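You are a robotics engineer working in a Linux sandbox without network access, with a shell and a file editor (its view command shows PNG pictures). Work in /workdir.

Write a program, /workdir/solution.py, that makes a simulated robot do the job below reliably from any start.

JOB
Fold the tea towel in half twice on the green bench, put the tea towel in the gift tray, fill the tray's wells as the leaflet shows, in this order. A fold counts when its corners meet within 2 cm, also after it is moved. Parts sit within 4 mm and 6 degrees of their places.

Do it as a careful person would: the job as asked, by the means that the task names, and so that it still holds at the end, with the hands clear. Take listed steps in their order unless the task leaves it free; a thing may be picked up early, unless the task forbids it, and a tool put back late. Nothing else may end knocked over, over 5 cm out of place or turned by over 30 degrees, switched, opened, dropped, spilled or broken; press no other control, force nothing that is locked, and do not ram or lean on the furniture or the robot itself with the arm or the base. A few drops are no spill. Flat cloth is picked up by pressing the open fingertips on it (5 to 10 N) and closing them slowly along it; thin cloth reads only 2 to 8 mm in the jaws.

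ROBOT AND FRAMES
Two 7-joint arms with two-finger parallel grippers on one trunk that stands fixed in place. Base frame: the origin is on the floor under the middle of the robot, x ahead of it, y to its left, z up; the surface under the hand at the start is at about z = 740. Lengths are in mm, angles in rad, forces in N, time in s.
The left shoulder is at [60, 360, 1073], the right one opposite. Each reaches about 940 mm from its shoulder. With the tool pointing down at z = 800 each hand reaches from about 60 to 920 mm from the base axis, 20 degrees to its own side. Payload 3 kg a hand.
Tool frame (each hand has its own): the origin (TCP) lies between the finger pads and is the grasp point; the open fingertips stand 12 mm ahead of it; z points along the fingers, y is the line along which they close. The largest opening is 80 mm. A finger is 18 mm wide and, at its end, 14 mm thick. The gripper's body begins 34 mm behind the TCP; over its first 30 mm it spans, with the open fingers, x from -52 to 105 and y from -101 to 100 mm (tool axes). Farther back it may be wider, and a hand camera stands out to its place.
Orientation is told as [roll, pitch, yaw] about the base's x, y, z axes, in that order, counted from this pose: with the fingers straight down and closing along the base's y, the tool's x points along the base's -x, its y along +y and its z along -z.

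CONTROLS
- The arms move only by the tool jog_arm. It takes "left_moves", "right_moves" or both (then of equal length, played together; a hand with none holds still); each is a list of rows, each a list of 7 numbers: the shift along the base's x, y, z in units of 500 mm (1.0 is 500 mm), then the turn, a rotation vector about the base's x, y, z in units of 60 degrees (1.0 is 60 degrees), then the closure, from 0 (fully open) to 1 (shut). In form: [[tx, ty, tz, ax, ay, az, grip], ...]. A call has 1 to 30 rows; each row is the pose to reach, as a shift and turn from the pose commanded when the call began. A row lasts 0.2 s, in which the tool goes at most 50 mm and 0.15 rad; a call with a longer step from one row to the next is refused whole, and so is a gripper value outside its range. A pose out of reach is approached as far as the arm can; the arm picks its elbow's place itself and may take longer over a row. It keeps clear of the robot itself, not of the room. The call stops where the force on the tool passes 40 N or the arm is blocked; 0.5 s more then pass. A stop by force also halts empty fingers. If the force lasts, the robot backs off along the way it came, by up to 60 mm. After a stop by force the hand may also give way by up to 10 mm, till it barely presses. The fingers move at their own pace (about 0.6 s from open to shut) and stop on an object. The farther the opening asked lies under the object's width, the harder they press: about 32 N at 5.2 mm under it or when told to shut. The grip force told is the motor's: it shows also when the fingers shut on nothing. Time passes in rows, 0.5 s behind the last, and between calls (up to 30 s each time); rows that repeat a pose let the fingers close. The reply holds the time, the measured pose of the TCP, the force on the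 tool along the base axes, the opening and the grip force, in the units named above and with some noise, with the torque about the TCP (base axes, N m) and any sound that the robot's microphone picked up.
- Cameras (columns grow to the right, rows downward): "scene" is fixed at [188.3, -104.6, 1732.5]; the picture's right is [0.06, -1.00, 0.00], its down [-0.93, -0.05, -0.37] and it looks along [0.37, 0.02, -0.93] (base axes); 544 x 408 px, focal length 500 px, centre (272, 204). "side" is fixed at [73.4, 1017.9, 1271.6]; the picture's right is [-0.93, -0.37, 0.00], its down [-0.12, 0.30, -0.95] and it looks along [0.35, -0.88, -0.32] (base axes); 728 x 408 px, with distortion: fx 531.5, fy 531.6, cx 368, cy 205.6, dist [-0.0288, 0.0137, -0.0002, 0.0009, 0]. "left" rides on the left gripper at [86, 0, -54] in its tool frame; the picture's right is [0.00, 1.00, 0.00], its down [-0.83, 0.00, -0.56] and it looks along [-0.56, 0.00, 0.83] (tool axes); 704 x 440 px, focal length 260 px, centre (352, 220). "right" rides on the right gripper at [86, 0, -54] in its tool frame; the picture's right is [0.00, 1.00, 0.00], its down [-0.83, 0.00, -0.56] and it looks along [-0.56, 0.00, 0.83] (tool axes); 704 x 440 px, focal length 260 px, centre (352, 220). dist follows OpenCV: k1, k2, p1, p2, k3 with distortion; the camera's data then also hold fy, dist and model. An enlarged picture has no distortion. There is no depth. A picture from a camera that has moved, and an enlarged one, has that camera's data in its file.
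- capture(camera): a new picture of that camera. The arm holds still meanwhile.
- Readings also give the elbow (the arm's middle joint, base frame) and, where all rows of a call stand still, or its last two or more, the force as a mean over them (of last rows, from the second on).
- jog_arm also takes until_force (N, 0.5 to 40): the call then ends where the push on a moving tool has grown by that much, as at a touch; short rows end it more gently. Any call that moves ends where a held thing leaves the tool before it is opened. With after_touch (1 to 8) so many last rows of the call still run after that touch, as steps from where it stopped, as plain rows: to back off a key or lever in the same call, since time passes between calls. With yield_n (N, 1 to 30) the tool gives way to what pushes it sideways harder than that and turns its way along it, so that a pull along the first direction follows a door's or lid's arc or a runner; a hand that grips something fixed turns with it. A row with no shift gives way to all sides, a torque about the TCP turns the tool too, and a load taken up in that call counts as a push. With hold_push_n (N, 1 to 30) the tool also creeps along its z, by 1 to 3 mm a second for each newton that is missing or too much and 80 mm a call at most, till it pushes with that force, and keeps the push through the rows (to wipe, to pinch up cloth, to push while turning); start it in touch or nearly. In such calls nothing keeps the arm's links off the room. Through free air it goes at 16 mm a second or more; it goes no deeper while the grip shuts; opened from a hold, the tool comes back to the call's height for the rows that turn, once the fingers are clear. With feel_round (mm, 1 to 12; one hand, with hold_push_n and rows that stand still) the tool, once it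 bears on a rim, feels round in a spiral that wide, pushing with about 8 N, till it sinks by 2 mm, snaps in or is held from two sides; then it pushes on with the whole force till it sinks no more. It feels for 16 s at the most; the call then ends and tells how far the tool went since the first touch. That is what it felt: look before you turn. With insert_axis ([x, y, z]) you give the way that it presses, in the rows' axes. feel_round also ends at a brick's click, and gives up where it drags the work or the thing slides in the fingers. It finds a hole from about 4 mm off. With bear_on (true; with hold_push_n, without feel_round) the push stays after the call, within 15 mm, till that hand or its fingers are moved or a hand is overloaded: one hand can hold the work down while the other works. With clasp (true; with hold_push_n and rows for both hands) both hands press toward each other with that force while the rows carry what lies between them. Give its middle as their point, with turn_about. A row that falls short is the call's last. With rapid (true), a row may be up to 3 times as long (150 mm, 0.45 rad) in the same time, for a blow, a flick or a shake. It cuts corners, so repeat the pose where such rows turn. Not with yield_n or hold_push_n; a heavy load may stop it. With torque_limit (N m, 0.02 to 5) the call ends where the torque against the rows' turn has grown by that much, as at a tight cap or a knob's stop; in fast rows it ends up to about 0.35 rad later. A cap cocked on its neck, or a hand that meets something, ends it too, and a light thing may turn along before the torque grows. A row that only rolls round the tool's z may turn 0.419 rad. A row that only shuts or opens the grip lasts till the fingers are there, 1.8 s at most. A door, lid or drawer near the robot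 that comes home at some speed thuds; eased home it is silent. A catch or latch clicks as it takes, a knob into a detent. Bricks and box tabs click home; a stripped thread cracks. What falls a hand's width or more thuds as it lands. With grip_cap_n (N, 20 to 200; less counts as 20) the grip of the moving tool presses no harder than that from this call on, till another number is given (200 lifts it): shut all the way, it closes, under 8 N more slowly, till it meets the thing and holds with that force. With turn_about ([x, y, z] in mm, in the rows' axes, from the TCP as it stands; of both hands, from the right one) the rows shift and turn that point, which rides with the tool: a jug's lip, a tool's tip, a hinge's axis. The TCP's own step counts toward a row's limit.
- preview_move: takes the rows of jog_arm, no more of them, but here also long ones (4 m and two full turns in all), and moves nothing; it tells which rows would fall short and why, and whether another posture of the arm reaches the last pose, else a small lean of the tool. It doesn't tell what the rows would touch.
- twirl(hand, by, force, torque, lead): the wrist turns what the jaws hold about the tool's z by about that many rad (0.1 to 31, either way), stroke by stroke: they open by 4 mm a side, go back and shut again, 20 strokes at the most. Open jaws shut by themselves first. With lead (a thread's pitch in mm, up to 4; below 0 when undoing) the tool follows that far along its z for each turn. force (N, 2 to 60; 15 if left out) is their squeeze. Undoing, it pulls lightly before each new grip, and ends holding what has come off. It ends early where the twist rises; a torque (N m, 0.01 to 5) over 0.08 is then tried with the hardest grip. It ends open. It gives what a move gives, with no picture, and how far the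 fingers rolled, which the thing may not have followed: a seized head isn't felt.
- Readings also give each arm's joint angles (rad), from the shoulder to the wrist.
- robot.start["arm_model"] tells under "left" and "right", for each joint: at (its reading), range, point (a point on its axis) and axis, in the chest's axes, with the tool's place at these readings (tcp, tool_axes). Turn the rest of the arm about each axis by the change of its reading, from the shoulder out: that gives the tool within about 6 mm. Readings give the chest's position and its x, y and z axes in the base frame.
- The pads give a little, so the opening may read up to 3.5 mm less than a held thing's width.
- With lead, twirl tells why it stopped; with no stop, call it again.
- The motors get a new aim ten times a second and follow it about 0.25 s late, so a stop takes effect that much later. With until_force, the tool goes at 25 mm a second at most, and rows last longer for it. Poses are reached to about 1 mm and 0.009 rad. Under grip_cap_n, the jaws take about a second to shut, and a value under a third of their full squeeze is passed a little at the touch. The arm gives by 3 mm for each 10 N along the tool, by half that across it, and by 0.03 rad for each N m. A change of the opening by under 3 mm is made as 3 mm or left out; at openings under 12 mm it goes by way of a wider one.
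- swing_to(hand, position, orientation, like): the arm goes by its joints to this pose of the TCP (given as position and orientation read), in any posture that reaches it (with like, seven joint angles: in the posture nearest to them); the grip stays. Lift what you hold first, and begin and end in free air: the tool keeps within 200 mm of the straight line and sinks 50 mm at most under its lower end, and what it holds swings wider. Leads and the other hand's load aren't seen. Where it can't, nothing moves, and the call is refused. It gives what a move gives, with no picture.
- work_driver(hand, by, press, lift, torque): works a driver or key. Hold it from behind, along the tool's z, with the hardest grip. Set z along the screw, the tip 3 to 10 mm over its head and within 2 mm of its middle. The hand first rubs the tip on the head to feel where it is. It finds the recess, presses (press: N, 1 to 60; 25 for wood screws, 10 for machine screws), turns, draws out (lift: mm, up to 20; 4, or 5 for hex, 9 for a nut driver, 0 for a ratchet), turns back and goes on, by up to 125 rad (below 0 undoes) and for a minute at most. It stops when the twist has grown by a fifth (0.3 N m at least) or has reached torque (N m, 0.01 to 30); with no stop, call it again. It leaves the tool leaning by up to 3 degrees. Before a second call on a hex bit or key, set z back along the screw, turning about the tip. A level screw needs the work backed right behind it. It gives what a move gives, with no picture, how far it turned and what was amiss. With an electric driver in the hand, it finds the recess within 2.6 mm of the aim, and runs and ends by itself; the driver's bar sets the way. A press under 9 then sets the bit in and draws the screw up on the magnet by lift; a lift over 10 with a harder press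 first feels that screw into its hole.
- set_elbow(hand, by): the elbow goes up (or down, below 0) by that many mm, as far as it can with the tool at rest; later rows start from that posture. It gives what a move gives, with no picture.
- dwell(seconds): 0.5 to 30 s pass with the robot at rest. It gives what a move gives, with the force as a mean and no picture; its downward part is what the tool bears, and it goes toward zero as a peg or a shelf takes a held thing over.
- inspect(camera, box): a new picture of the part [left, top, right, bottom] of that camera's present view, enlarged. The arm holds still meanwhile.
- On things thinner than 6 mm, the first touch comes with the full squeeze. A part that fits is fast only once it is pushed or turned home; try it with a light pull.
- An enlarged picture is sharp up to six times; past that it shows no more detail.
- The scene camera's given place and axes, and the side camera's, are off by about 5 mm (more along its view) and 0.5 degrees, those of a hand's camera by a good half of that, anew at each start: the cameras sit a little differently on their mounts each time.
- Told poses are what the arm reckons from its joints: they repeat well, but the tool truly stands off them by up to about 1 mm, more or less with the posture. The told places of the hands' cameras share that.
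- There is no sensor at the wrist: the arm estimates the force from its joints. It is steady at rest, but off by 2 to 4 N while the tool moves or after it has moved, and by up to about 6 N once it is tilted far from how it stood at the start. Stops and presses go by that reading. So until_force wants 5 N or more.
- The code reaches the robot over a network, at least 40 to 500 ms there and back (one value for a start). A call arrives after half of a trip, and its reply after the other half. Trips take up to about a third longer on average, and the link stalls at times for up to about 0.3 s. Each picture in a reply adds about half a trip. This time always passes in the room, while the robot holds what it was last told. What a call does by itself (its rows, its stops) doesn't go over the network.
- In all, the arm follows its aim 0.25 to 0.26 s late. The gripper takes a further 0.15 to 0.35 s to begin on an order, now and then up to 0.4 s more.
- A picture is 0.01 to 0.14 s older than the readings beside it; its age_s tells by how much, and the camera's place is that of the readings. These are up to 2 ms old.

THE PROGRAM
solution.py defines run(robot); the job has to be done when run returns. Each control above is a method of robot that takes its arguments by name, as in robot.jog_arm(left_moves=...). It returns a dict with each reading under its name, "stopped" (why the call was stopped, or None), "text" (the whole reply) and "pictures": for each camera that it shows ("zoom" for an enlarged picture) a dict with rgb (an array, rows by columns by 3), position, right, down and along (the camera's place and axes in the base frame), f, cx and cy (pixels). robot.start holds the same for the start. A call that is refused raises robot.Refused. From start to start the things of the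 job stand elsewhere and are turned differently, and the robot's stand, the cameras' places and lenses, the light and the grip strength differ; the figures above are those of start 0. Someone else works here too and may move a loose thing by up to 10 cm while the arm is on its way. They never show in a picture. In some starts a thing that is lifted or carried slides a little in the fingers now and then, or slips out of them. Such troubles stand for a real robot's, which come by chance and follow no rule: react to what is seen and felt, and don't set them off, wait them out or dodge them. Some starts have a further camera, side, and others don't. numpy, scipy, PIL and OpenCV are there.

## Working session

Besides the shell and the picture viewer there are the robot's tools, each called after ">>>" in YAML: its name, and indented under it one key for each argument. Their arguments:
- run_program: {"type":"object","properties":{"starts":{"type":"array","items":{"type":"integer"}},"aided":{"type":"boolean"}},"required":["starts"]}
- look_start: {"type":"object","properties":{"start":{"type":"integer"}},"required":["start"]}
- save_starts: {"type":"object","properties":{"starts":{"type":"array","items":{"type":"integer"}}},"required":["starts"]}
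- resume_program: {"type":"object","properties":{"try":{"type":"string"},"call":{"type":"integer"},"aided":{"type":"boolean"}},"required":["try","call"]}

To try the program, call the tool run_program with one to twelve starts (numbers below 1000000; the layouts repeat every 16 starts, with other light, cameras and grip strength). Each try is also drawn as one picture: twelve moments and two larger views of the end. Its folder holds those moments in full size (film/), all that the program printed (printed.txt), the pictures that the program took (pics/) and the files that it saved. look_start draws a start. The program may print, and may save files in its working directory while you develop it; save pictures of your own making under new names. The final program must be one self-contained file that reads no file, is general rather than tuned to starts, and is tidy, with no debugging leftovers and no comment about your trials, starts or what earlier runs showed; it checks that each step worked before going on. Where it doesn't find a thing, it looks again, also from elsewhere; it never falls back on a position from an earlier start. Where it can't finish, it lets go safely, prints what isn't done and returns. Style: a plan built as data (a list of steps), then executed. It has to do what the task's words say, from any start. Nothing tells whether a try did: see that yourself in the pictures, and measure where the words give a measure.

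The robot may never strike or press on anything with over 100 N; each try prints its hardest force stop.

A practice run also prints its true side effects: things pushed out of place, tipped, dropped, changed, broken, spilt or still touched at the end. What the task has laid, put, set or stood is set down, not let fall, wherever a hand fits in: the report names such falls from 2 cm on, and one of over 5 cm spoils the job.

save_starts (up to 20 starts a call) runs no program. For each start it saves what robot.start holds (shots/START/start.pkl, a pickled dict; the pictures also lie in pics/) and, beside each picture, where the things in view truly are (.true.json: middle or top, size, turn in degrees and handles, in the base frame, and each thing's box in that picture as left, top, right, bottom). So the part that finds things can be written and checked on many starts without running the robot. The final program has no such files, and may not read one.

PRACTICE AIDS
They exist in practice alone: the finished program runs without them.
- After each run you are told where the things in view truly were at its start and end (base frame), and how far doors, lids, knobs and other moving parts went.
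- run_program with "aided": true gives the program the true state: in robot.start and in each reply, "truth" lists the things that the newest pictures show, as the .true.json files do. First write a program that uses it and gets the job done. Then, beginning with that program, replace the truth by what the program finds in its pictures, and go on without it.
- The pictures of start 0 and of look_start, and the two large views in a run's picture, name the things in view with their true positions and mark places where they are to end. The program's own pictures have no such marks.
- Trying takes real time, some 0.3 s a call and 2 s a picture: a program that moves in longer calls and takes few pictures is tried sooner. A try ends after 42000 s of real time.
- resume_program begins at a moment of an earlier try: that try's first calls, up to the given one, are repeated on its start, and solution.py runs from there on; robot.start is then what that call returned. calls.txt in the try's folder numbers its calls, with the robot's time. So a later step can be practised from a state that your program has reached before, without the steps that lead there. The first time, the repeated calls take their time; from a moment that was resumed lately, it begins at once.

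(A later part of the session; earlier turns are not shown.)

```bash
cd /workdir; cat src/h_pack.py; cat exp/common.py; cat mk.sh pv.sh lg.sh ln.sh fs.sh rs.sh
```

```text
def grid(xs, ys, zs):
    return np.array(np.meshgrid(xs, ys, zs)).reshape(3, -1).T


class Errand(namedtuple('Errand', 'part pick way place')):
    """A part with the poses for taking, carrying and setting it down."""

    def is_low(self):
        """Whether the part, should it slip, meets the bench before it leaves the fingers."""
        return self.way[:, 2].max() < self.pick[2] + 18


class Packer:
    """Moves the parts with the right hand, low over the bench and clear of their neighbours."""

    HAND = 'right'
    BITE = 10.0         # how far under a part's top the TCP holds it
    PLAY = 22.0         # how much wider than the top the jaws come down
    # Points on the gripper's body, its plug, its camera and the wrist, in tool axes.
    BODY = np.vstack([grid([-19, 19], np.linspace(-101, 101, 13), [-34, -70, -105]),
                      grid([-35, -53], [-17, 17], [-45, -82]), grid([55, 75, 95, 110], [-15, 15], [-48, -80]),
                      [[*55 * heading(angle), -108] for angle in np.arange(12) * math.pi / 6]])

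    def __init__(self, cell):
        self.cell, self.arms = cell, cell.arms
        self.errand, self.stood = None, {kind: [] for kind in LEAFLET}

    # -- looking

    def survey(self):
        """Looks down from one place after another until the tray and all parts are found."""
        cell = self.cell
        low, high = vec(cell.near + 4, cell.right_edge + 8), vec(cell.near + 700, cell.left_edge - 8)
        self.arms.opening[self.HAND] = 80.0
        cell.travel(left=cell.rest_pose('left'))
        pictures, relief = [], None
        for ahead, aside in [(130, 170), (130, 390), (340, 610), (340, 390), (340, 170), (130, 610),
                             (130, 800), (300, 800), (240, 500), (240, 280), (240, 60), (420, 280)]:
            xy = vec(cell.near + ahead, cell.right_edge + aside)
            view = airborne(self.HAND, xy, 1100, min(math.pi, easy_yaw(self.HAND, xy) + 2.35))
            view[4] = max(view[4], 0.4)
            if within_reach(self.HAND, view):
                cell.travel(right=view)
                pictures.append(cell.picture(self.HAND))
            if len(pictures) >= 5:
                tray = Tray(pictures, low, high)
                relief = Relief(pictures, low, high, tray, find_parts(pictures, low, high, tray, self.stood))
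                if len(relief.parts) == len(LEAFLET):
                    break
        self.arms.untwist(self.HAND, most=0.25)
        return relief

    def calibrate(self, tray):
        """Looks at the wells from four sides to learn how the camera sits on its mount."""
        cell = self.cell
        sightings = [[] for _ in tray.wells]
        for turn, height in (2.2, 380), (0.9, 260), (-0.9, 380), (-2.2, 260):
            yaw = easy_yaw(self.HAND, tray.strip) + turn
            cell.travel(right=cell.viewpoint(self.HAND, tray.strip, height, yaw, 0.4))
            picture = cell.picture(self.HAND)
            for mark, well, radius in zip(sightings, tray.wells, WELL_RADII):
                seen = find_circle(picture, well, WELL_RIM, radius, within=15)
                if seen is not None:
                    mark.append((picture, picture.pixels([*seen, WELL_RIM])))
        if sum(map(len, sightings)) < 11:
            raise Trouble('the wells do not show from all sides')
        cell.mount[self.HAND] = find_mount([mark for mark in sightings if mark], WELL_RIM)

    def pinpoint(self, near, z, radius, yaw, floor, colour=None):
        """The middle of a circle, seen from close above it."""
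        self.cell.travel(right=airborne(self.HAND, near, max(z + 90, floor), yaw))
        middle = find_circle(self.cell.picture(self.HAND), near, z, radius, colour)
        if middle is None:
            raise Trouble('something is no longer where it was seen')
        return middle

    # -- room for the hand

    def holding(self, kind, xy, foot, yaw, tilt):
        """The pose that holds a part standing on this level; it leans about the jaws' own line."""
        return pose(xy, foot + kind.height - self.BITE, yaw, tilt * heading(yaw))

    def lowest(self, relief, heights, kind, xy, yaw, tilt, play):
        """How low the TCP can go, at these places and yaws, before the hand meets something."""
        inner = kind.radius + play / 2
        fingers = np.vstack([grid([-9, 9], [inner, inner + 14], [12]), grid([-9, 9], [inner + 26], [-20])])
        points = np.vstack([self.BODY, fingers, fingers * [1, -1, 1]]) @ tool_axes(pose((0, 0), 0, 0, (tilt, 0))).T
        turned = np.exp(1j * yaw)[..., None] * (points[:, 0] + 1j * points[:, 1])
        below = relief.view.at(heights, xy[..., None, :] + np.stack([turned.real, turned.imag], axis=-1))
        return (below - points[:, 2]).max(axis=-1)

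    def best_hold(self, relief, heights, kind, xy, foot, tilt, wish):
        """The pose with the most room around it, turned as little as may be from a wished yaw."""
        options, yaws = [], easy_yaw(self.HAND, xy) + np.linspace(-2.4, 2.4, 49)
        for yaw, lowest in zip(yaws, self.lowest(relief, heights, kind, xy, yaws, tilt, self.PLAY)):
            p = self.holding(kind, xy, foot, yaw, tilt)
            if within_reach(self.HAND, p) and within_reach(self.HAND, shifted(p, dz=50)):
                options.append((min(p[2] - lowest, 16) - 0.6 * abs(yaw - wish), p))
        return max(options, key=lambda option: option[0], default=(-math.inf, None))

    def plan(self, relief, part, xy, foot):
        """The errand that brings a part to a place on this level, or None where there is no room."""
        heights, options = relief.without(part), []
        for tilt in 0, 0.2, -0.2, 0.3, 0.4, -0.4, 0.5, 0.6, -0.6, -0.75:
            room, place = self.best_hold(relief, heights, part.kind, xy, foot, tilt, 0.0)
            if place is not None:
                room_there, pick = self.best_hold(relief, heights, part.kind, part.xy, part.foot, tilt, place[3])
                options.append((min(room, room_there), min(room, room_there) - 3 * abs(tilt), pick, place))
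        room, _, pick, place = max(options, key=lambda option: option[1], default=(0, 0, None, None))
        return Errand(part, pick, self.low_way(relief, part, pick, place), place) if room > 3 else None

    def plan_aside(self, relief, part):
        """An errand to the free strip to the right of the tray, a low one if there is any."""
        cell, errands = self.cell, []
        room = ndimage.distance_transform_edt(relief.without(part) < BENCH + 5) * relief.view.step
        spots = grid(cell.near + np.arange(60, 480, 30), cell.right_edge + vec(75, 150), [0])[:, :2]
        spots = [xy for xy in spots if 330 < norm(xy - SHOULDER[self.HAND]) < 750 and relief.view.at(room, xy) > 50]
        for xy in spots[:5]:
            errands += filter(None, [self.plan(relief, part, xy, BENCH)])
            if errands and errands[-1].is_low():
                break
        return min(errands, key=lambda errand: errand.way[:, 2].max(), default=None)

    def low_way(self, relief, part, pick, place):
        """From above one pose to above the other: round things where there is room, else just over them."""
        view, heights, kind, tilt = relief.view, relief.without(part), part.kind, pick[4:] @ heading(pick[3])
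        ground = view.highest(relief.without(part, 200), kind.girth + 8)

        def yaw_and_foot(xy):
            gone, left = (np.linalg.norm(xy - p[:2], axis=-1) for p in (pick, place))
            yaw = np.interp(gone / (gone + left + 0.01), [0.15, 0.6], [pick[3], place[3]])
            return yaw, np.maximum(np.maximum(view.at(ground, xy) + 13 * (view.at(ground, xy) > BENCH), BENCH + 7),
                                   self.lowest(relief, heights, kind, xy, yaw, tilt, 0) + 6 + self.BITE - kind.height)

        lifts = cv2.resize(yaw_and_foot(view.xy[::2, ::2])[1], heights.shape[::-1]) - BENCH
        out = np.linalg.norm(view.xy - SHOULDER[self.HAND] - 170 * pick[4:], axis=-1)
        barred = np.pad(((out < 280) | (out > REACH + 25))[10:-10, 10:-10], 10, constant_values=True)
        track = view.easiest_track(view.highest(lifts, 6) + 0.1 * view.highest(lifts, 18) - 5 + 150 * barred,
                                   pick[:2], place[:2])
        way = np.array([self.holding(kind, xy, foot, yaw, tilt) for xy, yaw, foot in zip(track, *yaw_and_foot(track))])
        way[:, 2] = ndimage.maximum_filter1d(way[:, 2], 3)
        rises = np.diff(way[:, 2], prepend=pick[2], append=place[2])
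        kept = (np.arange(len(way)) % 5 == 0) | (np.abs(rises[:-1]) > 3) | (np.abs(rises[1:]) > 3)
        return np.repeat(way, kept * (1 + (rises[:-1] > 15)), axis=0)

    # -- the hand on the parts

    def check_hold(self, kind):
        if abs(self.arms.width(self.HAND) - 2 * kind.radius) > 6:
            raise Trouble(f'the {kind.name} is not between the fingers')

    def bring(self, relief, errand):
        """Takes a part and brings it to just above its place."""
        arms, kind, (part, pick, _, place) = self.arms, errand.part.kind, errand
        floor = max(p.foot + p.kind.height for p in relief.parts if norm(p.xy - part.xy) < 170) + 25
        arms.opening[self.HAND] = 2 * kind.radius + self.PLAY
        pick[:2] = self.pinpoint(part.xy, part.foot + kind.height, kind.radius, pick[3], floor, kind.colour)
        self.errand = errand._replace(way=self.low_way(relief, part, pick, place))
        arms.go(right=[at_height(pick, arms.aim[self.HAND][2]), shifted(pick, dz=self.BITE + 22)])
        if arms.move(step=5, options={'until_force': 10}, right=pick):
            raise Trouble(f'the hand met something at the {kind.name}')
        arms.set_jaws(0, self.HAND)
        self.check_hold(kind)
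        arms.go(right=self.errand.way, rest=1)
        self.check_hold(kind)

    def lower(self, place):
        """Goes down until the part bears on something; tells how far above its place that is."""
        for force in 6, 10:
            self.arms.move(step=4, options={'until_force': force}, right=shifted(place, dz=-5))
            short = self.arms.measured(self.HAND)[2] - place[2]
            if short < 3:
                break
        return short

    def release(self):
        arms = self.arms
        arms.set_jaws(2 * self.errand.part.kind.radius + self.PLAY, self.HAND)
        arms.move(step=30, right=shifted(arms.aim[self.HAND], dz=70))
        self.stood[self.errand.part.kind].append(arms.aim[self.HAND][:2])
        self.errand = None

    def put_back(self):
        """Stands a part that is still in the hand where it was taken, and lets go."""
        arms = self.arms
        if self.errand:
            part, pick, way, _ = self.errand
            if arms.holds(self.HAND) and arms.width(self.HAND) > 2 * part.kind.radius - 6:
                here = arms.aim[self.HAND]
                back = way[int(np.argmin([norm(p[:2] - here[:2]) for p in way]))::-1] + vec(0, 0, 12, 0, 0, 0)
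                arms.move(right=[at_height(here, max(here[2], back[0][2])), *back])
                self.lower(pick)
            self.release()

    def set_aside(self, relief, parts, urgent):
        """Stands one of these parts aside: one with a low way, and of such an urgent one."""
        errands = []
        for part in sorted(parts, key=lambda part: (not urgent(part), part.xy[1])):
            errands += filter(None, [self.plan_aside(relief, part)])
            if errands and errands[-1].is_low():
                break
        if not errands:
            raise Trouble('the hand has no room to stand a part aside')
        errand = errands[-1] if errands[-1].is_low() else errands[0]
        self.bring(relief, errand)
        self.lower(errand.place)
        self.release()

    def seat(self, relief, errand, well):
        """Brings a part to its well and feels it in."""
        arms, place = self.arms, errand.place
        place[:2] = self.pinpoint(relief.tray.wells[well], WELL_RIM, WELL_RADII[well], place[3], 940)
        self.bring(relief, errand)
        if self.lower(place) > 3:
            arms.jog({self.HAND: [(arms.aim[self.HAND], 0)] * 3}, hold_push_n=12, feel_round=4, insert_axis=[0, 0, -1])
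        if arms.measured(self.HAND)[2] > place[2] + 14:
            raise Trouble(f'the {errand.part.kind.name} does not go into its well')
        self.release()
def spy_views(robot,t):
    views=[]; pic=t.cell.picture; last={}
    def picture(h): last['p']=pic(h); return last['p']
    t.cell.picture=picture
    def keep(o,tag):
        p=last['p']; m=o.box()[0]; v=TopView(p,m-(200,265),m+(200,265),step=2.0)
        at=(p.pixels(np.dstack([v.xy,np.full(v.xy.shape[:2],742)]))-0.5).clip(-9999,9999).astype(np.float32)
        im=np.clip(cv2.remap(np.ascontiguousarray(p.rgb),at,None,cv2.INTER_LINEAR)*1.2,0,255).astype(np.uint8)[:200,:265].copy()
        if robot.cor is not None:
            for c in robot.cor: i=(c[:2]-v.low)/2; cv2.circle(im,(int(i[1]),int(i[0])),3,(255,0,0),-1)
        im=np.ascontiguousarray(im[::-1,::-1]); cv2.putText(im,f'#{robot.n} {tag}',(3,12),0,0.42,(255,255,0)); views.append(im)
        cv2.imwrite('views.png',np.hstack(views)[...,::-1])
    return keep
class Enough(BaseException): pass
def flat(robot):
    c=robot.cor; i=np.argsort(c[:,0]); n=c[i[:2]][np.argsort(c[i[:2],1])]; f=c[i[2:]][np.argsort(c[i[2:],1])]; d=lambda a,b:norm((a-b)[:2])
    return f"N{450-d(*n):.0f} F{450-d(*f):.0f} R{320-d(n[0],f[0]):.0f} L{320-d(n[1],f[1]):.0f} z{(np.r_[n[:,2],f[:,2]]-741).astype(int).tolist()}".replace(', ',',')
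def gap(robot):
    c=robot.cor; d=np.sort(np.linalg.norm(c[:,None]-c[None],axis=-1)[np.triu_indices(4,1)])
    if d[-1]>200: o=c[np.argsort(c[:,1])]; return f"GAPS {d[0]:.0f} {d[1]:.0f} "+' '.join(str((q[np.argmax(q[:,2])]-q[np.argmin(q[:,2])]).round().astype(int).tolist()) for q in (o[:2],o[2:])).replace(', ',',')
    o=c[np.argsort(c[:,2])]; return f"GAP {d[-1]:.0f} "+str((o-vec(*c.mean(0)[:2],740)).round().astype(int).tolist()).replace(', ',',')
def hook(obj,name,before=None,after=None):
    f=getattr(obj,name)
    def g(*a,**k):
        if before: before(*a,**k)
        r=f(*a,**k)
        if after: after(r,*a,**k)
        return r
    setattr(obj,name,g)
def spied(robot,cap=1e9):
    """development only: logs the steps against the truth"""
    robot=Spy(robot); global print
    print=lambda *a:(robot.log.write(f'## #{robot.n} {robot.t:.0f}s '+' '.join(str(x) for x in a).replace('\n','').replace('array','')+'\n'),robot.log.flush())
    np.set_printoptions(precision=1,suppress=True); S={'last':'start'}
    def keep(t,o,tag):
        S['keep'](o,tag)
    def init(r,t,*a): S['keep']=spy_views(robot,t)
    hook(Towel,'__init__',after=init)
    true=lambda f:f(robot) if robot.cor is not None else ''
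    def found(o,t):
        _,_,L,W=o.box(); print(f"{S['last']} {L:.0f}x{W:.0f} a{o.area/1440:.0f} k{max(o.fill(c,30) for c in o.corners()):.1f}".replace(', ',','),true(flat),'FLAT'*bool(o.lies_flat())); keep(t,o,S['last'])
        if robot.t>cap: raise Enough
    hook(Towel,'find',after=found)
    for n in 'open_out','turn_over','lay_afresh','shake_out','smooth','open_dog_ears': hook(Spreader,n,before=lambda *a,n=n:S.update(last=n))
    hook(Spreader,'draw_diagonal',after=lambda r,*a:print(f' diag {r:.0f}'))
    def sized(j,fold,*a):
        S['last']=fold.split()[-1 if 'tray' in fold else 1]; o=j.outline; m,ax,L,W=o.box(); ax=ax*np.sign(ax[0]); ln=lambda p,d:round(norm(np.subtract(*o.edges(p,d,20))))
        try: more='' if 'first' in fold else f"w{ln(m-85*ax,across(ax))},{ln(m+85*ax,across(ax))} l{ln(m+55*across(ax),ax)},{ln(m-55*across(ax),ax)}"
        except Trouble: more='?'
        print(S['last'],f'{L:.0f}x{W:.0f}',more,true(gap),np.round(m-j.relief.tray.compartment) if 'tray' in fold else ''); keep(j.towel,j.outline,S['last'])
    hook(Job,'check_size',before=sized)
    hook(Towel,'over_the_edge',before=lambda t,*a:print(' pleats',[t.arms.width(h) for h in HANDS]))
    hook(Towel,'stretch_and_lay',before=lambda t,*a:print(' pleats',[t.arms.width(h) for h in HANDS]))
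    hook(Towel,'take_hold',after=lambda r,t,h,*a,**k:print(' gath',[round(t.gathered[x]) for x in h]))
    hook(Packer,'lower',after=lambda r,k,*a:print(f' lower {k.errand.part.kind.name} {r:.1f} up{k.errand.way[:,2].max()-k.errand.pick[2]:.0f}'))
    hook(Packer,'survey',after=lambda r,k:len(r.parts)==4 or print('survey only',[p.kind.name for p in r.parts]))
    return robot,S,true
def resumed(robot,near,by,cap=1e9):
    robot,S,true=spied(robot,cap); j=Job(robot); c=j.cell; c.near,c.left_edge,c.right_edge=near,by+640,by-640; c.arms.opening.update(left=80,right=80)
    T=Tray.__new__(Tray); T.strip=vec(near+170,by-382); T.along=vec(1,0); T.compartment=T.strip+(0,139); T.wells=[T.strip+(1.5-i)*WELL_PITCH*T.along for i in range(4)]
    j.tray=T; j.towel=Towel(c,T); j.spreader,j.folder=Spreader(j.towel),Folder(j.towel)
    return robot,j,true
SIDE56=None
def side(robot,xyz,half,cam=None):
    d=cam or SIDE56; v=np.asarray(xyz,float)-d['position']; z=v@d['along']; u=d['cx']+d['f']*(v@d['right'])/z; w=d['cy']+d['f']*(v@d['down'])/z; h=d['f']*half/z
    try: robot.inspect(camera='side',box=[max(0,int(u-h*1.4)),max(0,int(w-h)),min(727,int(u+h*1.4)),min(407,int(w+h))])
    except robot.Refused as e: print('side',e)
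def rel(robot,T,tag):
    """corners in the frame of the hands: ahead of their line, and outwards of the nearer / left hand"""
    l,r=(T.arms.measured(h)[:2] for h in HANDS); u=unit(l-r); c=robot.cor; wide=norm(l-r)>250
    out=[[(q[:2]-l)@-across(u),max((q[:2]-l)@u,(r-q[:2])@u) if wide else (q[:2]-l)@u,q[2]-740] for q in c]
    print(' ',tag,str(np.round(out).astype(int).tolist()).replace(', ',','),'top',int(robot.T['tea towel'][0]['top_z']-740))
def watch(robot):
    hook(Towel,'land',before=lambda t,*a:rel(robot,t,'pleated'),after=lambda r,t,*a:rel(robot,t,'landed'))
    hook(Towel,'check_hold',before=lambda t,*a:rel(robot,t,'held'))
#!/bin/bash
cd /workdir; cat src/[a-y]_*.py exp/dbg.py exp/common.py exp/zig.py exp/$1.py > solution.py; python -m pyflakes solution.py 2>/dev/null || python -m py_compile solution.py; date
#!/bin/bash
cd /workdir; ./mk.sh $1 >/dev/null; echo "$2" >> solution.py
#!/bin/bash
# lg.sh run [starts...]
cd /workdir; r=$1; shift; ds=$(ls -d runs/${r}_start*); [ $# -gt 0 ] && ds=$(for s in "$@"; do echo runs/${r}_start$s; done)
for d in $ds; do echo "= ${d##*start}"; grep '^##' $d/log.txt | cut -c4-${W:-150} | sed -e 's/While spreading the towel: /! /; s/the towel //; s/lay_afresh/LAY/; s/turn_over/TURN/; s/open_out/OPEN/' | awk '/ diag /{d=d" d"$4;next} / pleats \[/{d=d" p"$4$5;next} / gath /{d=d" g"$4$5;next} {sub(/ [0-9]+s/,"");print $0 d; d=""}'; done
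#!/bin/bash
# ln.sh run_start from to [hand]
awk -v a=$2 -v b=$3 '$1+0>=a && $1+0<=b && $1 ~ /^[0-9]+$/' runs/$1/log.txt | sed -E 's/jog_arm //; s/stopped in row ([0-9]+) \(([lr])[a-z]* hand\): /!\1\2 /; s/the force on the tool passed its limit at //; s/\(the readings[^|]*//; s/; the commanded[^|]*//; s/the force on the tool changed by as much as was asked/touch/' | { case "$4" in l) sed -E 's/\| r .*J[-0-9.,]*//';; r) sed -E 's/\| l [^|]*//';; *) cat;; esac; } | cut -c1-${W:-200}
#!/bin/bash
# fs.sh run : hard force stops
for d in runs/$1_start*; do grep -E 'passed its limit' $d/log.txt | grep -v '^##' | sed -E 's/jog_arm //; s/stopped in row ([0-9]+) \(([lr])[a-z]* hand\): /!\1\2 /; s/the force on the tool passed its limit at //; s/\(the readings[^|]*//; s/; the commanded[^|]*//' | cut -c1-${W:-230} | head -${N:-4} | sed "s/^/${d##*start}: /"; done
#!/bin/bash
# rs.sh : the marked lines of the newest try
cd /workdir; d=$(ls -d runs/*_start* | sort | tail -1); grep '^##' $d/log.txt | sed -E 's/^## #[0-9]+ [0-9]+s +//; s/\. +/ /g; s/ +/ /g; s/\.\]/]/g' | grep -v -E '^(gath|pleats)' | cut -c1-${W:-220}; R=${R:-} python zm.py ${d#runs/} ${1:-5} ${2:-310} >/dev/null 2>&1; date +%T
```

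```bash
cd /workdir; cat src/b_see.py src/c_parts.py; ls; nproc; ls tries | tail -30
```

```text
# ---------------------------------------------------------------- pictures

NOSING = 10.0           # the bench's edges are reckoned this far inside its rim


class Picture:
    """A hand camera's picture, with colours measured against the bench's green."""

    def __init__(self, data, opening=80.0, cast=None, mount=np.zeros(6)):
        self.told = np.array([data[key] for key in ('position', 'right', 'down', 'along')], float)
        self.remount(mount)
        self.f, self.centre = float(data['f']), vec(data['cx'], data['cy'])
        self.rgb = np.asarray(data['rgb'])[..., :3]
        red, green, blue = np.log(cv2.GaussianBlur(self.rgb.astype(np.float32), (0, 0), 0.7) + 5).T
        self.colours = np.stack([(red + green + blue) / 3, green - (red + blue) / 2, blue - red]).T.copy()
        bench = (np.abs(self.colours[..., 1] - 0.21) < 0.08) & (np.abs(self.colours[..., 2] + 0.05) < 0.25)
        if cast is None or bench.mean() > 0.15:
            cast = np.median(self.colours[bench], axis=0) - vec(0, 0.21, 0) if bench.any() else vec(4.6, 0, 0)
        self.cast = cast
        self.colours -= cast.astype(np.float32)
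        rows, columns = np.indices(self.rgb.shape[:2])
        side, low = np.abs(columns - self.centre[0]) / self.f, (rows - self.centre[1]) / self.f
        fingers = (low > 0.27) & (side > opening / 200 - 0.04) & (side < opening / 200 + 0.8 * low)
        self.clear = (~fingers & (low < 0.78)).astype(np.float32)

    def remount(self, mount):
        """Corrects the camera's told place by a shift and a turn in its own axes."""
        self.position = self.told[0] + mount[:3] @ self.told[1:]
        self.axes = Rotation.from_rotvec(mount[3:]).as_matrix() @ self.told[1:]

    def pixels(self, points):
        seen = (np.asarray(points, float) - self.position) @ self.axes.T
        return self.centre + self.f * seen[..., :2] / np.maximum(seen[..., 2:], 1e-3)

    def on_level(self, pixels, z):
        rays = (np.asarray(pixels, float) - self.centre) / self.f @ self.axes[:2] + self.axes[2]
        return (self.position + rays * (z - self.position[2]) / rays[..., 2:])[..., :2]

    def sample(self, xy, z):
        """Lightness, greenness, blueness and visibility at a 2-d array of places."""
        points = np.concatenate([xy, np.broadcast_to(z, xy.shape[:-1])[..., None]], axis=-1)
        at = np.clip(self.pixels(points) - 0.5, -9999, 9999).astype(np.float32)
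        colours = cv2.remap(self.colours, at, None, cv2.INTER_LINEAR)
        return (*colours.transpose(2, 0, 1), cv2.remap(self.clear, at, None, cv2.INTER_LINEAR) > 0.99)


class TopView:
    """A picture redrawn as seen from straight above, on one level."""

    def __init__(self, picture, low, high, z=BENCH + 2, step=2.0):
        self.low, self.step = np.asarray(low, float), step
        self.xy = np.stack(np.meshgrid(np.arange(low[0], high[0], step),
                                       np.arange(low[1], high[1], step), indexing='ij'), axis=-1)
        self.light, self.green, self.blue, self.seen = picture.sample(self.xy, z)

    def disc(self, radius):
        size = 2 * max(1, round(radius / self.step)) + 1
        return cv2.getStructuringElement(cv2.MORPH_ELLIPSE, (size, size))

    def grow(self, mask, by):
        change = cv2.dilate if by > 0 else cv2.erode
        return change(mask.astype(np.uint8), self.disc(abs(by))) > 0

    def at(self, layer, xy):
        index = np.round((np.asarray(xy) - self.low) / self.step).astype(int)
        index = np.clip(index, 0, np.array(layer.shape) - 1)
        return layer[index[..., 0], index[..., 1]]

    def highest(self, layer, radius):
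        return cv2.dilate(layer, self.disc(radius))

    def easiest_track(self, toil, start, end):
        """The places along the way from start to end over which the least toil adds up."""
        index = np.arange(toil.size).reshape(toil.shape)
        places = self.xy.reshape(-1, 2)
        here = np.repeat(index[:-1, 1:-1].ravel(), 4)
        there = here + np.resize([1, toil.shape[1] - 1, toil.shape[1], toil.shape[1] + 1], len(here))
        costs = np.linalg.norm(places[here] - places[there], axis=1) * (toil.flat[here] + toil.flat[there])
        _, onwards = dijkstra(sparse.csr_matrix((costs, (here, there)), shape=(toil.size, toil.size)),
                              directed=False, indices=self.at(index, end), return_predecessors=True)
        track = [self.at(index, start)]
        while onwards[track[-1]] >= 0:
            track.append(onwards[track[-1]])
        return np.array([start, *ndimage.gaussian_filter1d(places[track], 2, axis=0)[1:-1], end])

    def bench(self):
        return self.seen & (np.abs(self.green - 0.21) < 0.09) & (np.abs(self.blue) < 0.2)

    def near_edge(self, guess):
        """The x of the bench's near edge, from the lines of the view that cross it."""
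        close = self.xy[:, 0, 0] < guess + 4
        green = self.bench()[close]
        crossing = green[-1] & ~green[0] & self.seen[close][0]
        if crossing.sum() < 50:
            raise Trouble("the bench's edge is not in view")
        depth = self.step * (stats.trim_mean(green.sum(axis=0)[crossing], 0.25) - 0.5)
        return self.xy[close][-1, 0, 0] - depth + NOSING

    def circles(self, radius):
        """How much of a circle's edge shows around each place: 1 for all the way round."""
        edges = sum((ndimage.sobel(layer, 0) + 1j * ndimage.sobel(layer, 1)) ** 2
                    for layer in (self.light, 2 * self.green, self.blue)) / (8 * self.step) ** 2
        edges *= self.seen / (np.abs(edges) + 0.02 ** 2)
        steps = np.arange(-round(radius / self.step) - 3, round(radius / self.step) + 4) * self.step
        offsets = steps[:, None] + 1j * steps
        ring = np.exp(-((np.abs(offsets) - radius) / self.step) ** 2)
        return signal.fftconvolve(edges, ring / ring.sum() * np.exp(-2j * np.angle(offsets)), 'same').real

    def share(self, mask, radius):
        """The part of a disc around each place that the mask covers."""
        disc = self.disc(radius).astype(np.float32)
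        return cv2.filter2D(mask.astype(np.float32), -1, disc / disc.sum())

    def towel(self):
        """The largest patch that is not green and is crossed by blue stripes."""
        plain = self.seen & (self.green < 0.105) & (self.blue > -0.4)
        white = ndimage.minimum_filter(np.where(plain, self.blue, 9), round(30 / self.step))
        stripes = plain & (self.blue > 0.06) & (self.blue > white + 0.14) & (white < 0.08)
        stripes = self.grow(self.grow(stripes, -1), 1)
        woven = self.grow(self.grow(stripes, 32), -8)
        patches, count = ndimage.label(self.grow(self.grow(plain & woven, -2), 2))
        if not count:
            return patches > 0
        best = np.argmax(ndimage.sum(stripes, patches, range(1, count + 1))) + 1
        return ndimage.binary_fill_holes(self.grow(self.grow(patches == best, 4), -4))


def find_bench(pictures):
    """The x of the bench's near edge and the y of its left and right edges."""
    views = [TopView(p, (100, -1000), (1000, 1000), BENCH, 4.0) for p in pictures]
    patches, count = ndimage.label(views[0].grow(np.any([v.bench() for v in views], axis=0), -4))
    if not count:
        raise Trouble('the green bench is not in view')
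    top = patches == np.argmax(np.bincount(patches.ravel())[1:]) + 1
    x, y = views[0].xy[:, 0, 0], views[0].xy[0, :, 1]
    near = np.median(x[top.argmax(axis=0)][top.any(axis=0)]) + 8
    front = top[(x > near + 20) & (x < near + 250)]
    return near, np.median(y[::-1][front[:, ::-1].argmax(axis=1)]) - 4, np.median(y[front.argmax(axis=1)]) + 2


def find_mount(sightings, z):
    """The camera's correction that makes all sightings (picture, pixel) of each mark agree."""
    def misfit(mount):
        gaps = [mount / np.repeat([8.0, 0.015], 3)]
        for mark in sightings:
            for picture, _ in mark:
                picture.remount(mount)
            places = np.array([picture.on_level(pixel, z) for picture, pixel in mark])
            gaps.append((places - places.mean(axis=0)).ravel())
        return np.concatenate(gaps)

    return optimize.least_squares(misfit, np.zeros(6), x_scale=np.repeat([1, 0.002], 3), loss='soft_l1').x


# ---------------------------------------------------------------- the parts and the tray

# A part is known by its round top: that circle's radius, its height and its colour.
Kind = namedtuple('Kind', 'name radius height girth colour')
Part = namedtuple('Part', 'kind xy foot')

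FLASK = Kind('pocket flask', 16.4, 159.0, 24.5,
             lambda v: (np.abs(v.green - 0.02) < 0.09) & (np.abs(v.blue) < 0.15) & (v.light > -0.3))
TIN = Kind('tea tin', 21.4, 68.7, 21.5, lambda v: (v.blue < -0.7) & (v.green > 0.17))
CUP = Kind('copper cup', 24.6, 61.0, 25.5, lambda v: (v.green < 0.13) & (v.blue < 0.15))

# The leaflet: with the wells on the right they hold, from the far end, these parts.
LEAFLET = (FLASK, TIN, CUP, CUP)
WELL_RADII = (24.7, 21.1, 22.0, 22.0)
WELL_PITCH = 68.0
TRAY_FLOOR, WELL_RIM, TRAY_RIM = BENCH + 4, BENCH + 25, BENCH + 35


def find_circle(picture, near, z, radius, colour=None, within=12.0):
    """The middle of a level circle that lies close to a place, or None."""
    view = TopView(picture, near - radius - within - 8, near + radius + within + 8, z, 0.7)
    score = view.circles(radius) * (np.linalg.norm(view.xy - near, axis=-1) < within)
    peak = np.maximum(score - 0.8 * score.max(), 0)
    if score.max() < 0.42:
        return None
    middle = view.low + view.step * vec(*ndimage.center_of_mass(peak))
    if colour and colour(view)[np.linalg.norm(view.xy - middle, axis=-1) < radius - 4].mean() < 0.6:
        return None
    return middle


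def find_parts(pictures, low, high, tray, stood):
    """The upright parts whose tops show at the same place in two pictures; less will do where one was stood."""
    parts = []
    for kind in dict.fromkeys(LEAFLET):
        views = [TopView(picture, low, high, BENCH + 2 + kind.height) for picture in pictures]
        scores = [v.circles(kind.radius) * v.share(v.seen & kind.colour(v), kind.radius - 4) * (1 - 0.45 * v.towel())
                  for v in views]
        agreed = np.sort([ndimage.maximum_filter(score, 3) for score in scores], axis=0)[-2]
        agreed += 0.15 * np.any([np.linalg.norm(views[0].xy - xy, axis=-1) < 10 for xy in stood[kind]], axis=0)
        total = np.sum(scores, axis=0)
        for _ in range(LEAFLET.count(kind)):
            if agreed.max() > 0.36:
                best = np.unravel_index(np.argmax(total * (agreed > 0.9 * agreed.max())), total.shape)
                xy = views[0].xy[best]
                parts.append(Part(kind, xy, TRAY_FLOOR if tray.covers(xy) else BENCH))
                agreed[np.linalg.norm(views[0].xy - xy, axis=-1) < 45] = 0
    return parts


class Tray:
    """The gift tray, found by its teal strip of wells."""

    def __init__(self, pictures, low, high):
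        views = [TopView(picture, low, high, WELL_RIM) for picture in pictures]
        view = views[0]
        teal = sum(v.seen & (np.abs(v.blue - 0.35) < 0.15) & (np.abs(v.green - 0.17) < 0.08) for v in views)
        patches, count = ndimage.label(view.grow(teal >= 2, 6))
        strip = (teal >= 2) & (patches == 1 + np.argmax(np.bincount(patches.ravel(), minlength=2)[1:]))
        if not count or strip.sum() < 500:
            raise Trouble('the gift tray is not in view')
        middle, sides, degrees = cv2.minAreaRect(view.xy[strip].astype(np.float32))
        if not (255 < max(sides) < 290 and 55 < min(sides) < 95):
            raise Trouble('the gift tray is not wholly in view')
        self.strip = vec(*middle)
        self.along = heading(math.radians(degrees) + (0 if sides[0] > sides[1] else math.pi / 2))
        green = np.any([v.bench() for v in views], axis=0)
        beside = self.strip + np.linspace(-90, 90, 10)[:, None] * self.along
        if view.at(green, beside + 110 * across(self.along)).sum() > view.at(green, beside - 110 * across(self.along)).sum():
            self.along = -self.along
        self.wells = [self.strip + (1.5 - i) * WELL_PITCH * self.along for i in range(len(LEAFLET))]
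        self.compartment = self.strip + 139 * across(self.along)

    def covers(self, xy, margin=0.0):
        offsets = xy - self.strip
        return ((np.abs(offsets @ self.along) < 140 + margin)
                & (np.abs(offsets @ across(self.along) - 102) < 143 + margin))

    def corners(self):
        return np.array([self.strip + a * self.along + b * across(self.along) for a in (-140, 140) for b in (-41, 245)])

    def holds(self, part, well, within=12.0):
        return part.kind is LEAFLET[well] and norm(part.xy - self.wells[well]) < within


class Relief:
    """How high the things on the bench stand, for keeping the hand off them."""

    def __init__(self, pictures, low, high, tray, parts):
        views = [TopView(picture, low, high, BENCH, 4.0) for picture in pictures]
        self.view = view = views[0]
        self.tray, self.parts = tray, parts
        known = tray.covers(view.xy, 12) | np.any([v.bench() for v in views], axis=0)
        for part in parts:
            known |= np.linalg.norm(view.xy - part.xy, axis=-1) < 60
        towel = view.grow(np.any([v.towel() for v in views], axis=0), 8) & ~known
        other = view.grow(view.grow(view.grow(~known & ~towel, -8), 40), -32)
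        sloping = np.minimum(260, 10 + 2.2 * view.step * ndimage.distance_transform_edt(other))
        self.fixed = BENCH + np.maximum(other * sloping, 60 * towel)
        self.fixed[tray.covers(view.xy, 3)] = TRAY_RIM

    def is_filled(self, well):
        return any(self.tray.holds(part, well) for part in self.parts)

    def loose_parts(self):
        return [part for part in self.parts if not any(self.tray.holds(part, well) for well in range(len(LEAFLET)))]

    def without(self, taken, slope=8):
        """The heights with one part taken away; they fall off steeply beside each thing."""
        heights = self.fixed
        for part in self.parts:
            if part is not taken:
                gap = np.linalg.norm(self.view.xy - part.xy, axis=-1) - part.kind.girth - 3
                heights = np.maximum(heights, part.foot + part.kind.height - slope * np.maximum(gap, 0))
        return heights
__pycache__
circ.py
cl.py
common.py
cv2_.py
cv_.py
cz.py
data
dev.py
ed.py
exp
fk.py
fl.py
fs.sh
k2.py
kin.py
lay.py
lg.sh
lk.py
lk2.py
ln.sh
mk.sh
mock.py
ne.py
old
pics
pk.py
pl.py
pv.sh
raw.py
rs.sh
runs
sh.py
shots
show.sh
solution.py
src
start0
th.py
tp.py
tq.py
tq2.py
tv.py
tw.py
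two.sh
uc.py
up.py
v
views.py
zm.py
2ls: cannot access 'tries': No such file or directory
```

```bash
cd /workdir; cat exp/zig.py exp/dbg.py; grep '^##' runs/152_start56/log.txt | cut -c1-200; tail -12 runs/152_start56/log.txt | cut -c1-330
```

```text
SIDE56={'position': [194.1, 699.7, 1229.0], 'right': [-0.8881, -0.4597, 0.0], 'down': [-0.1921, 0.3712, -0.9085], 'along': [0.4176, -0.8068, -0.4179], 'f': 484.0, 'cx': 368.0, 'cy': 205.6}
def take_edge(T, outline, out, flap, inset, opening, lean=0.0, sink=7):
    middle, axis, length, width = outline.box()
    along, size = (axis, length) if abs(axis @ out) < 0.7 else (across(axis), width)
    along = along * math.copysign(1, across(along) @ out)
    spots = []
    for s in -along, along:
        on_line = outline.edges(middle + s * (size / 2 - 50), across(along))[1] - flap * across(along)
        spots.append(outline.edges(on_line, s)[1] - inset * s)
    pair = Pair.through(*spots, lean); pair = pair._replace(angle=nearest_turn(pair.angle, math.pi/2))
    wide = pair._replace(angle=np.clip(pair.angle, 0.9, math.pi-0.9), span=max(pair.span, 220))
    T.cell.travel(opening=opening, **wide.poses(200))
    T.follow(pair.poses(100), pair.poses(20), pair.poses(8), rest=1)
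    rel(T.arms.robot,T,'before')
    T.take_hold(HANDS, sink); print(' pleats',[T.arms.width(h) for h in HANDS]); rel(T.arms.robot,T,'pleated')
    return pair
def zoom(T,box=(172,130,532,390)):
    for h in HANDS: T.arms.robot.inspect(camera=h,box=list(box))
def zigzag(T, pair, base, length, flap, opening):
    robot=T.arms.robot; near=flap+opening/2; H=length-near+12
    c=robot.cor; free=(c[:,:2]-pair.middle)@pair.ahead>100
    T.follow(pair.poses(H*0.6, H*0.3), base.poses(H+30,-25), step=35, rest=5, within=25); T.check_hold(*HANDS); rel(robot,T,'hanging'); zoom(T,(232,60,472,240))
    T.follow(base.poses(H+12,-20), base.poses(H-28,80), base.poses(H-110,160)); rel(robot,T,'landed')
    T.follow(base.poses(H-length/2,length/2+15), base.poses(55,near+52), step=30); rel(robot,T,'back'); zoom(T,(0,0,704,440))
    c=robot.cor[:,:2]; f=c[free]; u=heading(base.angle); h=c[~free]; now=base.middle+(near+52)*base.ahead
    if norm(f[0]-f[1])>100:
        f=f[np.argsort(f@u)]; t=Pair.through(*f,pair.lean); t=t._replace(span=pair.span,angle=nearest_turn(t.angle,base.angle))
    else: t=base._replace(middle=f.mean(0)-u*((h.mean(0)-now)@u))
    print(' target',t.middle-base.middle,round(t.angle-base.angle,3))
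    T.follow(t.poses(26,near+18), t.poses(14,near+4), step=20); rel(robot,T,'down')
    T.unpleat({hand:-(opening/2+4)*t.ahead for hand in HANDS}); rel(robot,T,'done'); T.part(t)
def seen(robot,T,xy,tag,true):
    o=T.overview(xy); print(tag,np.round(o.box()[2:]),true(gap),robot.T['tea towel'][0]['top_z']-740); side(robot,[*o.middle,745],150); return o
def gather(T, tips, d=24, opening=66, lean=0.0, press=False, flipcam={}):
    """tips: hand -> (xy, outwards); the camera is on the tip's side"""
    A=T.arms; st={}
    for h,(tip,out) in tips.items():
        yaw=nearest_turn(angle_of(out if h in flipcam else -out),easy_yaw(h,tip)); st[h]=pose(tip-d*out,TOUCH+5+7*lean,yaw,-out*lean); A.opening[h]=opening
    T.cell.travel(**st)
    if press: T.pleat(list(tips),4)
    else:
        A.move(step=2,rest=1,**{h:shifted(st[h],dz=-4) for h in tips}); print(' F',[A.force(h)[2] for h in tips]); A.set_jaws(0,*tips)
    print(' widths',[A.width(h) for h in tips])
def tiprel(robot,T,idx,tag):
    out=[]
    for h,i in idx.items():
        p=T.arms.measured(h); v=robot.cor[i]-p[:3]; out.append([round(v[:2]@-heading(p[3])),round(v[:2]@across(heading(p[3]))),round(robot.cor[i][2]-740)])
    print(' ',tag,out)
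def closeups(robot,T,places,yaws=None):
    T.cell.travel(**{h:T.cell.viewpoint(h,xy,150,(yaws or {}).get(h,0),0.67) for h,xy in places.items()})
    for h in places: robot.inspect(camera=h,box=[212,120,492,320])
def brief(robot,T,tag):
    l,r=(T.arms.measured(h)[:2] for h in HANDS); u=unit(l-r); c=robot.cor[robot.order]
    a=(c[:,:2]-l)@-across(u); s=(c[:,:2]-l)@u; s=np.where(s<-norm(l-r)/2,s+norm(l-r),s); f=lambda v:','.join(f'{x:.0f}' for x in v)
    print(' ',tag,'a',f(a),' s',f(s),' z',f(c[:,2]-740))
def true_pair(robot,T,o,fold,inset,lean,ahead=0.0):
    """hands on the middle line that runs along x, from the truth"""
    c=robot.cor; i=np.argsort(c[:,1]); R,L=i[:2],i[2:]
    if fold==1:
        R=R[np.argsort(c[R,0])]; L=L[np.argsort(c[L,0])]; n,f=((c[R]+c[L])/2)[:,:2]; robot.order=[L[0],R[0],L[1],R[1]]; robot.top=set(R)
    else:
        top=getattr(robot,'top',None) or {R[np.argmax(c[R,2])],L[np.argmax(c[L,2])]}
        f=c[:,:2].mean(0); u=unit(c[L,:2].mean(0)-c[R,:2].mean(0)); m=o.box()[0]; w=-across(u)
        mids=[np.mean(o.edges(m+k*70*w,u),axis=0) for k in(-1,1)]; e=o.edges(f,unit(mids[1]-mids[0])); n,f=(e[0],f) if norm(e[0]-f)>norm(e[1]-f) else (f,e[1])
        robot.order=sorted(L,key=lambda k:k not in top)+sorted(R,key=lambda k:k in top)
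    d=unit(f-n); return Pair.through(n+inset[0]*d,f-inset[1]*d,lean,ahead)
LAYOUTS=[(230,50),(280,100),(280,0),(330,100),(330,-50),(380,100),(380,0),(430,50),(430,-50),(430,-100)]
def preview(robot,A,stations,show=False):
    import re
    m={h+'_moves':[[*map(float,(s[h][:3]-A.aim[h][:3])/500),*map(float,Rotation.from_matrix(tool_axes(s[h])@tool_axes(A.aim[h]).T).as_rotvec()/(math.pi/3)),1.0] for s in stations] for h in HANDS}
    try: t=robot.preview_move(**m)['text']
    except robot.Refused as e: return 'REF '+str(e)[:150]
    if show: print(t[:700])
    if 'short' not in t: return 'ok'
    return ' '.join(x[:230] for x in t.split('\n') if 'short' in x)
def peek(robot,T,xy,yaws=(0,-0.8,-1.57),hand='left'):
    for yaw in yaws:
        T.cell.travel(opening=80,**{hand:pose(xy-20*heading(yaw),TOUCH+25,yaw,0.35*heading(yaw))})
        u,v=T.cell.picture(hand).pixels([*xy,746]); robot.inspect(camera=hand,box=[int(u-120),int(v-75),int(u+120),min(439,int(v+75))])

import traceback
class Spy:
    """development only: logs every call"""
    def __init__(s,robot):
        s.r=robot; s.Refused=robot.Refused; s.t=0; s.start=robot.start; s.n=0; s.log=open('log.txt','w'); s.cor=None; s.T={}; s.note(robot.start,'start')
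    def note(s,l,name):
        f=lambda v:'['+' '.join(f'{x:.0f}' for x in v)+']'
        st=[x.name for x in traceback.extract_stack()[4:-2] if x.name not in('jog','move','go','call','run','picture','<lambda>','g','real_run')]
        t=f"{s.n} {name} {'>'.join(st[-3:])}"
        s.t=l.get('time',s.t)
        if 'time' in l: t+=f" t={l['time']:.0f} {l['stopped'] or ''}"+''.join(f" | {h[0]} {f(l[h+'_position'])} F{f(l[h+'_ft_force'])} w{l[h+'_width']} J{','.join(f'{x:.1f}' for x in np.array(l[h+'_joint angles'])[[0,1,2,4,6]])}" for h in ('left','right'))
        if 'out of reach' in l.get('text',''): t+=' REACH '+' '.join(x for x in l['text'].split('\n') if 'out of reach' in x)[:200]
        tt={}
        for th in l.get('truth',[]) or []:
            tt.setdefault(th['name'],[]).append(th)
            if th['name']=='tea towel':
                c=np.array(th['own_corners'])
                if s.cor is None or np.abs(c-s.cor).max()>1: t+='\n      '+' '.join(f(x) for x in c)+f" open {th['lies_open']} top {th['top_z']}"
                s.cor=c; s.open=th['lies_open']
        s.T.update(tt)
        s.log.write(t+'\n'); s.log.flush()
    def __getattr__(s,name):
        def call(**k):
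            s.n+=1; l=getattr(s.r,name)(**k); s.note(l,name); return l
        return call
    def say(s,tag):
        c=s.cor
        t=f"#{s.n} {tag} open {s.open} z{c[:,2].astype(int)-740} sides {[round(norm(c[i]-c[(i+1)%4])) for i in range(4)]} diag {round(norm(c[0]-c[2]))} {round(norm(c[1]-c[3]))}"
        print(t); s.log.write(t+'\n'); s.log.flush()
## #3 603s first y [   0. -317. -324.] x [0. 3. 0.] z [ 1.  3. 17.  1.] GAPS 2  [397. 235.] None [80.2, 80.2] 17.0
## #8 620s raked y [  -2. -290. -290.] x [-1.  1. -3.] z [ 1.  2. 39. 19.] GAPS 2  [402. 230.] None [2.7, 2.7] 39.0
## #14 629s laid y [ -1.   2. -12.] x [-1. -2.  0.] z [ 1.  2.  2. 12.] GAP 17  [401. 232.] None [80.2, 79.4] 29.0
## #20 638s stroked y [ -1.   4. -14.] x [-1. -3. -6.] z [1. 2. 2. 8.] GAP 19  [400. 241.] None [60.0, 60.0] 15.0
## #25 646s packet y [ -1.   4. -14.] x [-1. -3. -6.] z [1. 2. 2. 8.] GAP 19  [400. 241.] (([238., 173.]), ([518., 184.])) [80.2, 79.8] 15.0
## #33 660s packet y [ -2.   3. -15.] x [-1. -4. -5.] z [1. 2. 2. 8.] GAP 19  [401. 179.] (([237., 174.]), ([518., 118.])) [80.2, 79.8] 16.0
## #41 680s  gath [60]
## #41 680s corner y [ -1.   3. -13.] x [-1. -4. -6.] z [1. 2. 2. 8.] GAP 17  [442. 155.] None [80.2, 4.6] 111.0
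## #43 682s CRASH head, 0.25)['left'] for by, high, ahead in way])    ~~~~~~~~~~~~^^^^^^^^^^^^^^^^^^^^^^^^^^^^^^^^^^^^^^^^^^^^^^^^^^^^^^^^^^^^^^^^^^^^^^^^^^^^^^^^^^^^^^^^^^^^^^^^^^^^^  File "solution.
37 jog_arm put_in_tray>come_down>follow t=669  | l [435 45 760] F[0 -1 2] w60.0 J0.1,0.6,0.5,-1.4,2.0 | r [622 74 760] F[1 0 2] w60.0 J0.3,1.2,0.6,-0.4,-2.5
38 jog_arm put_in_tray t=670  | l [435 46 822] F[1 0 -1] w80.2 J-0.0,0.4,0.6,-1.1,1.8 | r [622 74 760] F[1 2 4] w60.0 J0.3,1.2,0.6,-0.4,-2.5
39 jog_arm pleat>press>touch_down t=672  | l [435 46 822] F[1 1 -1] w80.2 J-0.0,0.4,0.6,-1.1,1.8 | r [622 74 757] F[1 1 9] w60.0 J0.3,1.2,0.6,-0.4,-2.5
40 jog_arm take_hold>pleat>press t=676  | l [435 46 822] F[1 1 -1] w80.2 J-0.0,0.4,0.6,-1.1,1.8 | r [623 75 757] F[1 3 9] w4.6 J0.3,1.2,0.6,-0.4,-2.5
      [415 172 742] [412 177 742] [411 160 748] [416 174 741] open 0.23 top 773.0
41 jog_arm put_in_tray>take_hold t=680  | l [435 46 822] F[1 1 -1] w80.2 J-0.0,0.4,0.6,-1.1,1.8 | r [621 74 836] F[2 1 2] w4.6 J0.3,1.0,0.6,-0.4,-2.5
      [441 154 742] [438 158 742] [436 142 748] [442 155 741] open 0.19 top 851.0
## #41 680s  gath [60]
## #41 680s corner y [ -1.   3. -13.] x [-1. -4. -6.] z [1. 2. 2. 8.] GAP 17  [442. 155.] None [80.2, 4.6] 111.0
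42 inspect put_in_tray>st
43 jog_arm put_in_tray>plough t=682  | l [490 45 822] F[-0 0 -0] w80.2 J0.0,0.5,0.6,-1.0,1.6 | r [622 74 836] F[2 1 2] w4.6 J0.3,1.0,0.6,-0.4,-2.5 REACH left hand out of reach, approached as far as the arm can: row 6 (row 6: the arm would meet the other arm; short by 11.0 mm and 0.035 rad)
## #43 682s CRASH head, 0.25)['left'] for by, high, ahead in way])    ~~~~~~~~~~~~^^^^^^^^^^^^^^^^^^^^^^^^^^^^^^^^^^^^^^^^^^^^^^^^^^^^^^^^^^^^^^^^^^^^^^^^^^^^^^^^^^^^^^^^^^^^^^^^^^^^^  File "solution.py", line 202, in go    raise Trouble(f'the {hand} hand stayed {miss:.0f} mm short: {stopped}')<run_path>.Trouble: the left hand s
```

```bash
cd /workdir; N=3 W=330 ./fs.sh 135
```

```text
100: 215 take_hold>pleat>press t=543 !3l 61 N | l [343 530 755] F[1 1 1] w36.1 J-0.5,0.3,0.0,0.0,-2.1 | r [353 145 754] F[-1 -1 2] w36.1 J1.0,0.7,0.1,-0.1,-0.5
100: 426 take_hold>pleat>press t=1111 !3l 75 N | l [353 546 754] F[-2 -9 36] w42.0 J-0.4,0.3,-0.0,0.6,-2.6 | r [354 128 755] F[-1 -1 1] w41.2 J0.8,0.6,0.2,-0.3,-0.4
87: 266 take_hold>pleat>press t=711 !3l 51 N | l [391 543 754] F[-2 -2 2] w36.3 J-0.7,0.4,0.1,-0.4,-1.8 | r [359 148 754] F[-1 0 -1] w35.5 J0.8,0.7,0.2,-0.3,-0.3
87: 300 take_hold>pleat>press t=801 !3l 69 N | l [401 530 754] F[-3 -2 22] w41.2 J-0.7,0.4,0.1,-0.5,-1.6 | r [384 113 754] F[-1 0 -1] w40.5 J0.7,0.7,0.2,-0.3,-0.4
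87: 326 take_hold>pleat>press t=871 !3l 69 N | l [359 518 754] F[-5 -4 12] w36.4 J-0.4,0.3,-0.0,0.2,-2.2 | r [357 122 754] F[-2 2 1] w31.9 J0.9,0.6,0.1,-0.2,-0.4
92: 209 take_hold>pleat>press t=510 !3l 76 N | l [420 507 754] F[-0 -1 3] w27.7 J-0.4,0.4,0.0,-0.1,-1.9 | r [425 119 754] F[-0 0 3] w36.7 J0.8,0.7,0.2,-0.2,-0.5
92: 262 take_hold>pleat>press t=638 !3l 75 N | l [358 528 754] F[2 -0 -0] w36.3 J-0.6,0.3,-0.0,-0.3,-1.8 | r [357 130 754] F[0 0 2] w35.9 J0.9,0.6,0.1,-0.2,-0.4
96: 396 take_hold>pleat>press t=980 !3l 57 N | l [408 460 754] F[0 1 2] w36.1 J-0.2,0.3,-0.0,0.1,-1.9 | r [414 95 755] F[0 2 2] w35.6 J1.0,0.6,-0.1,0.1,-0.7
```

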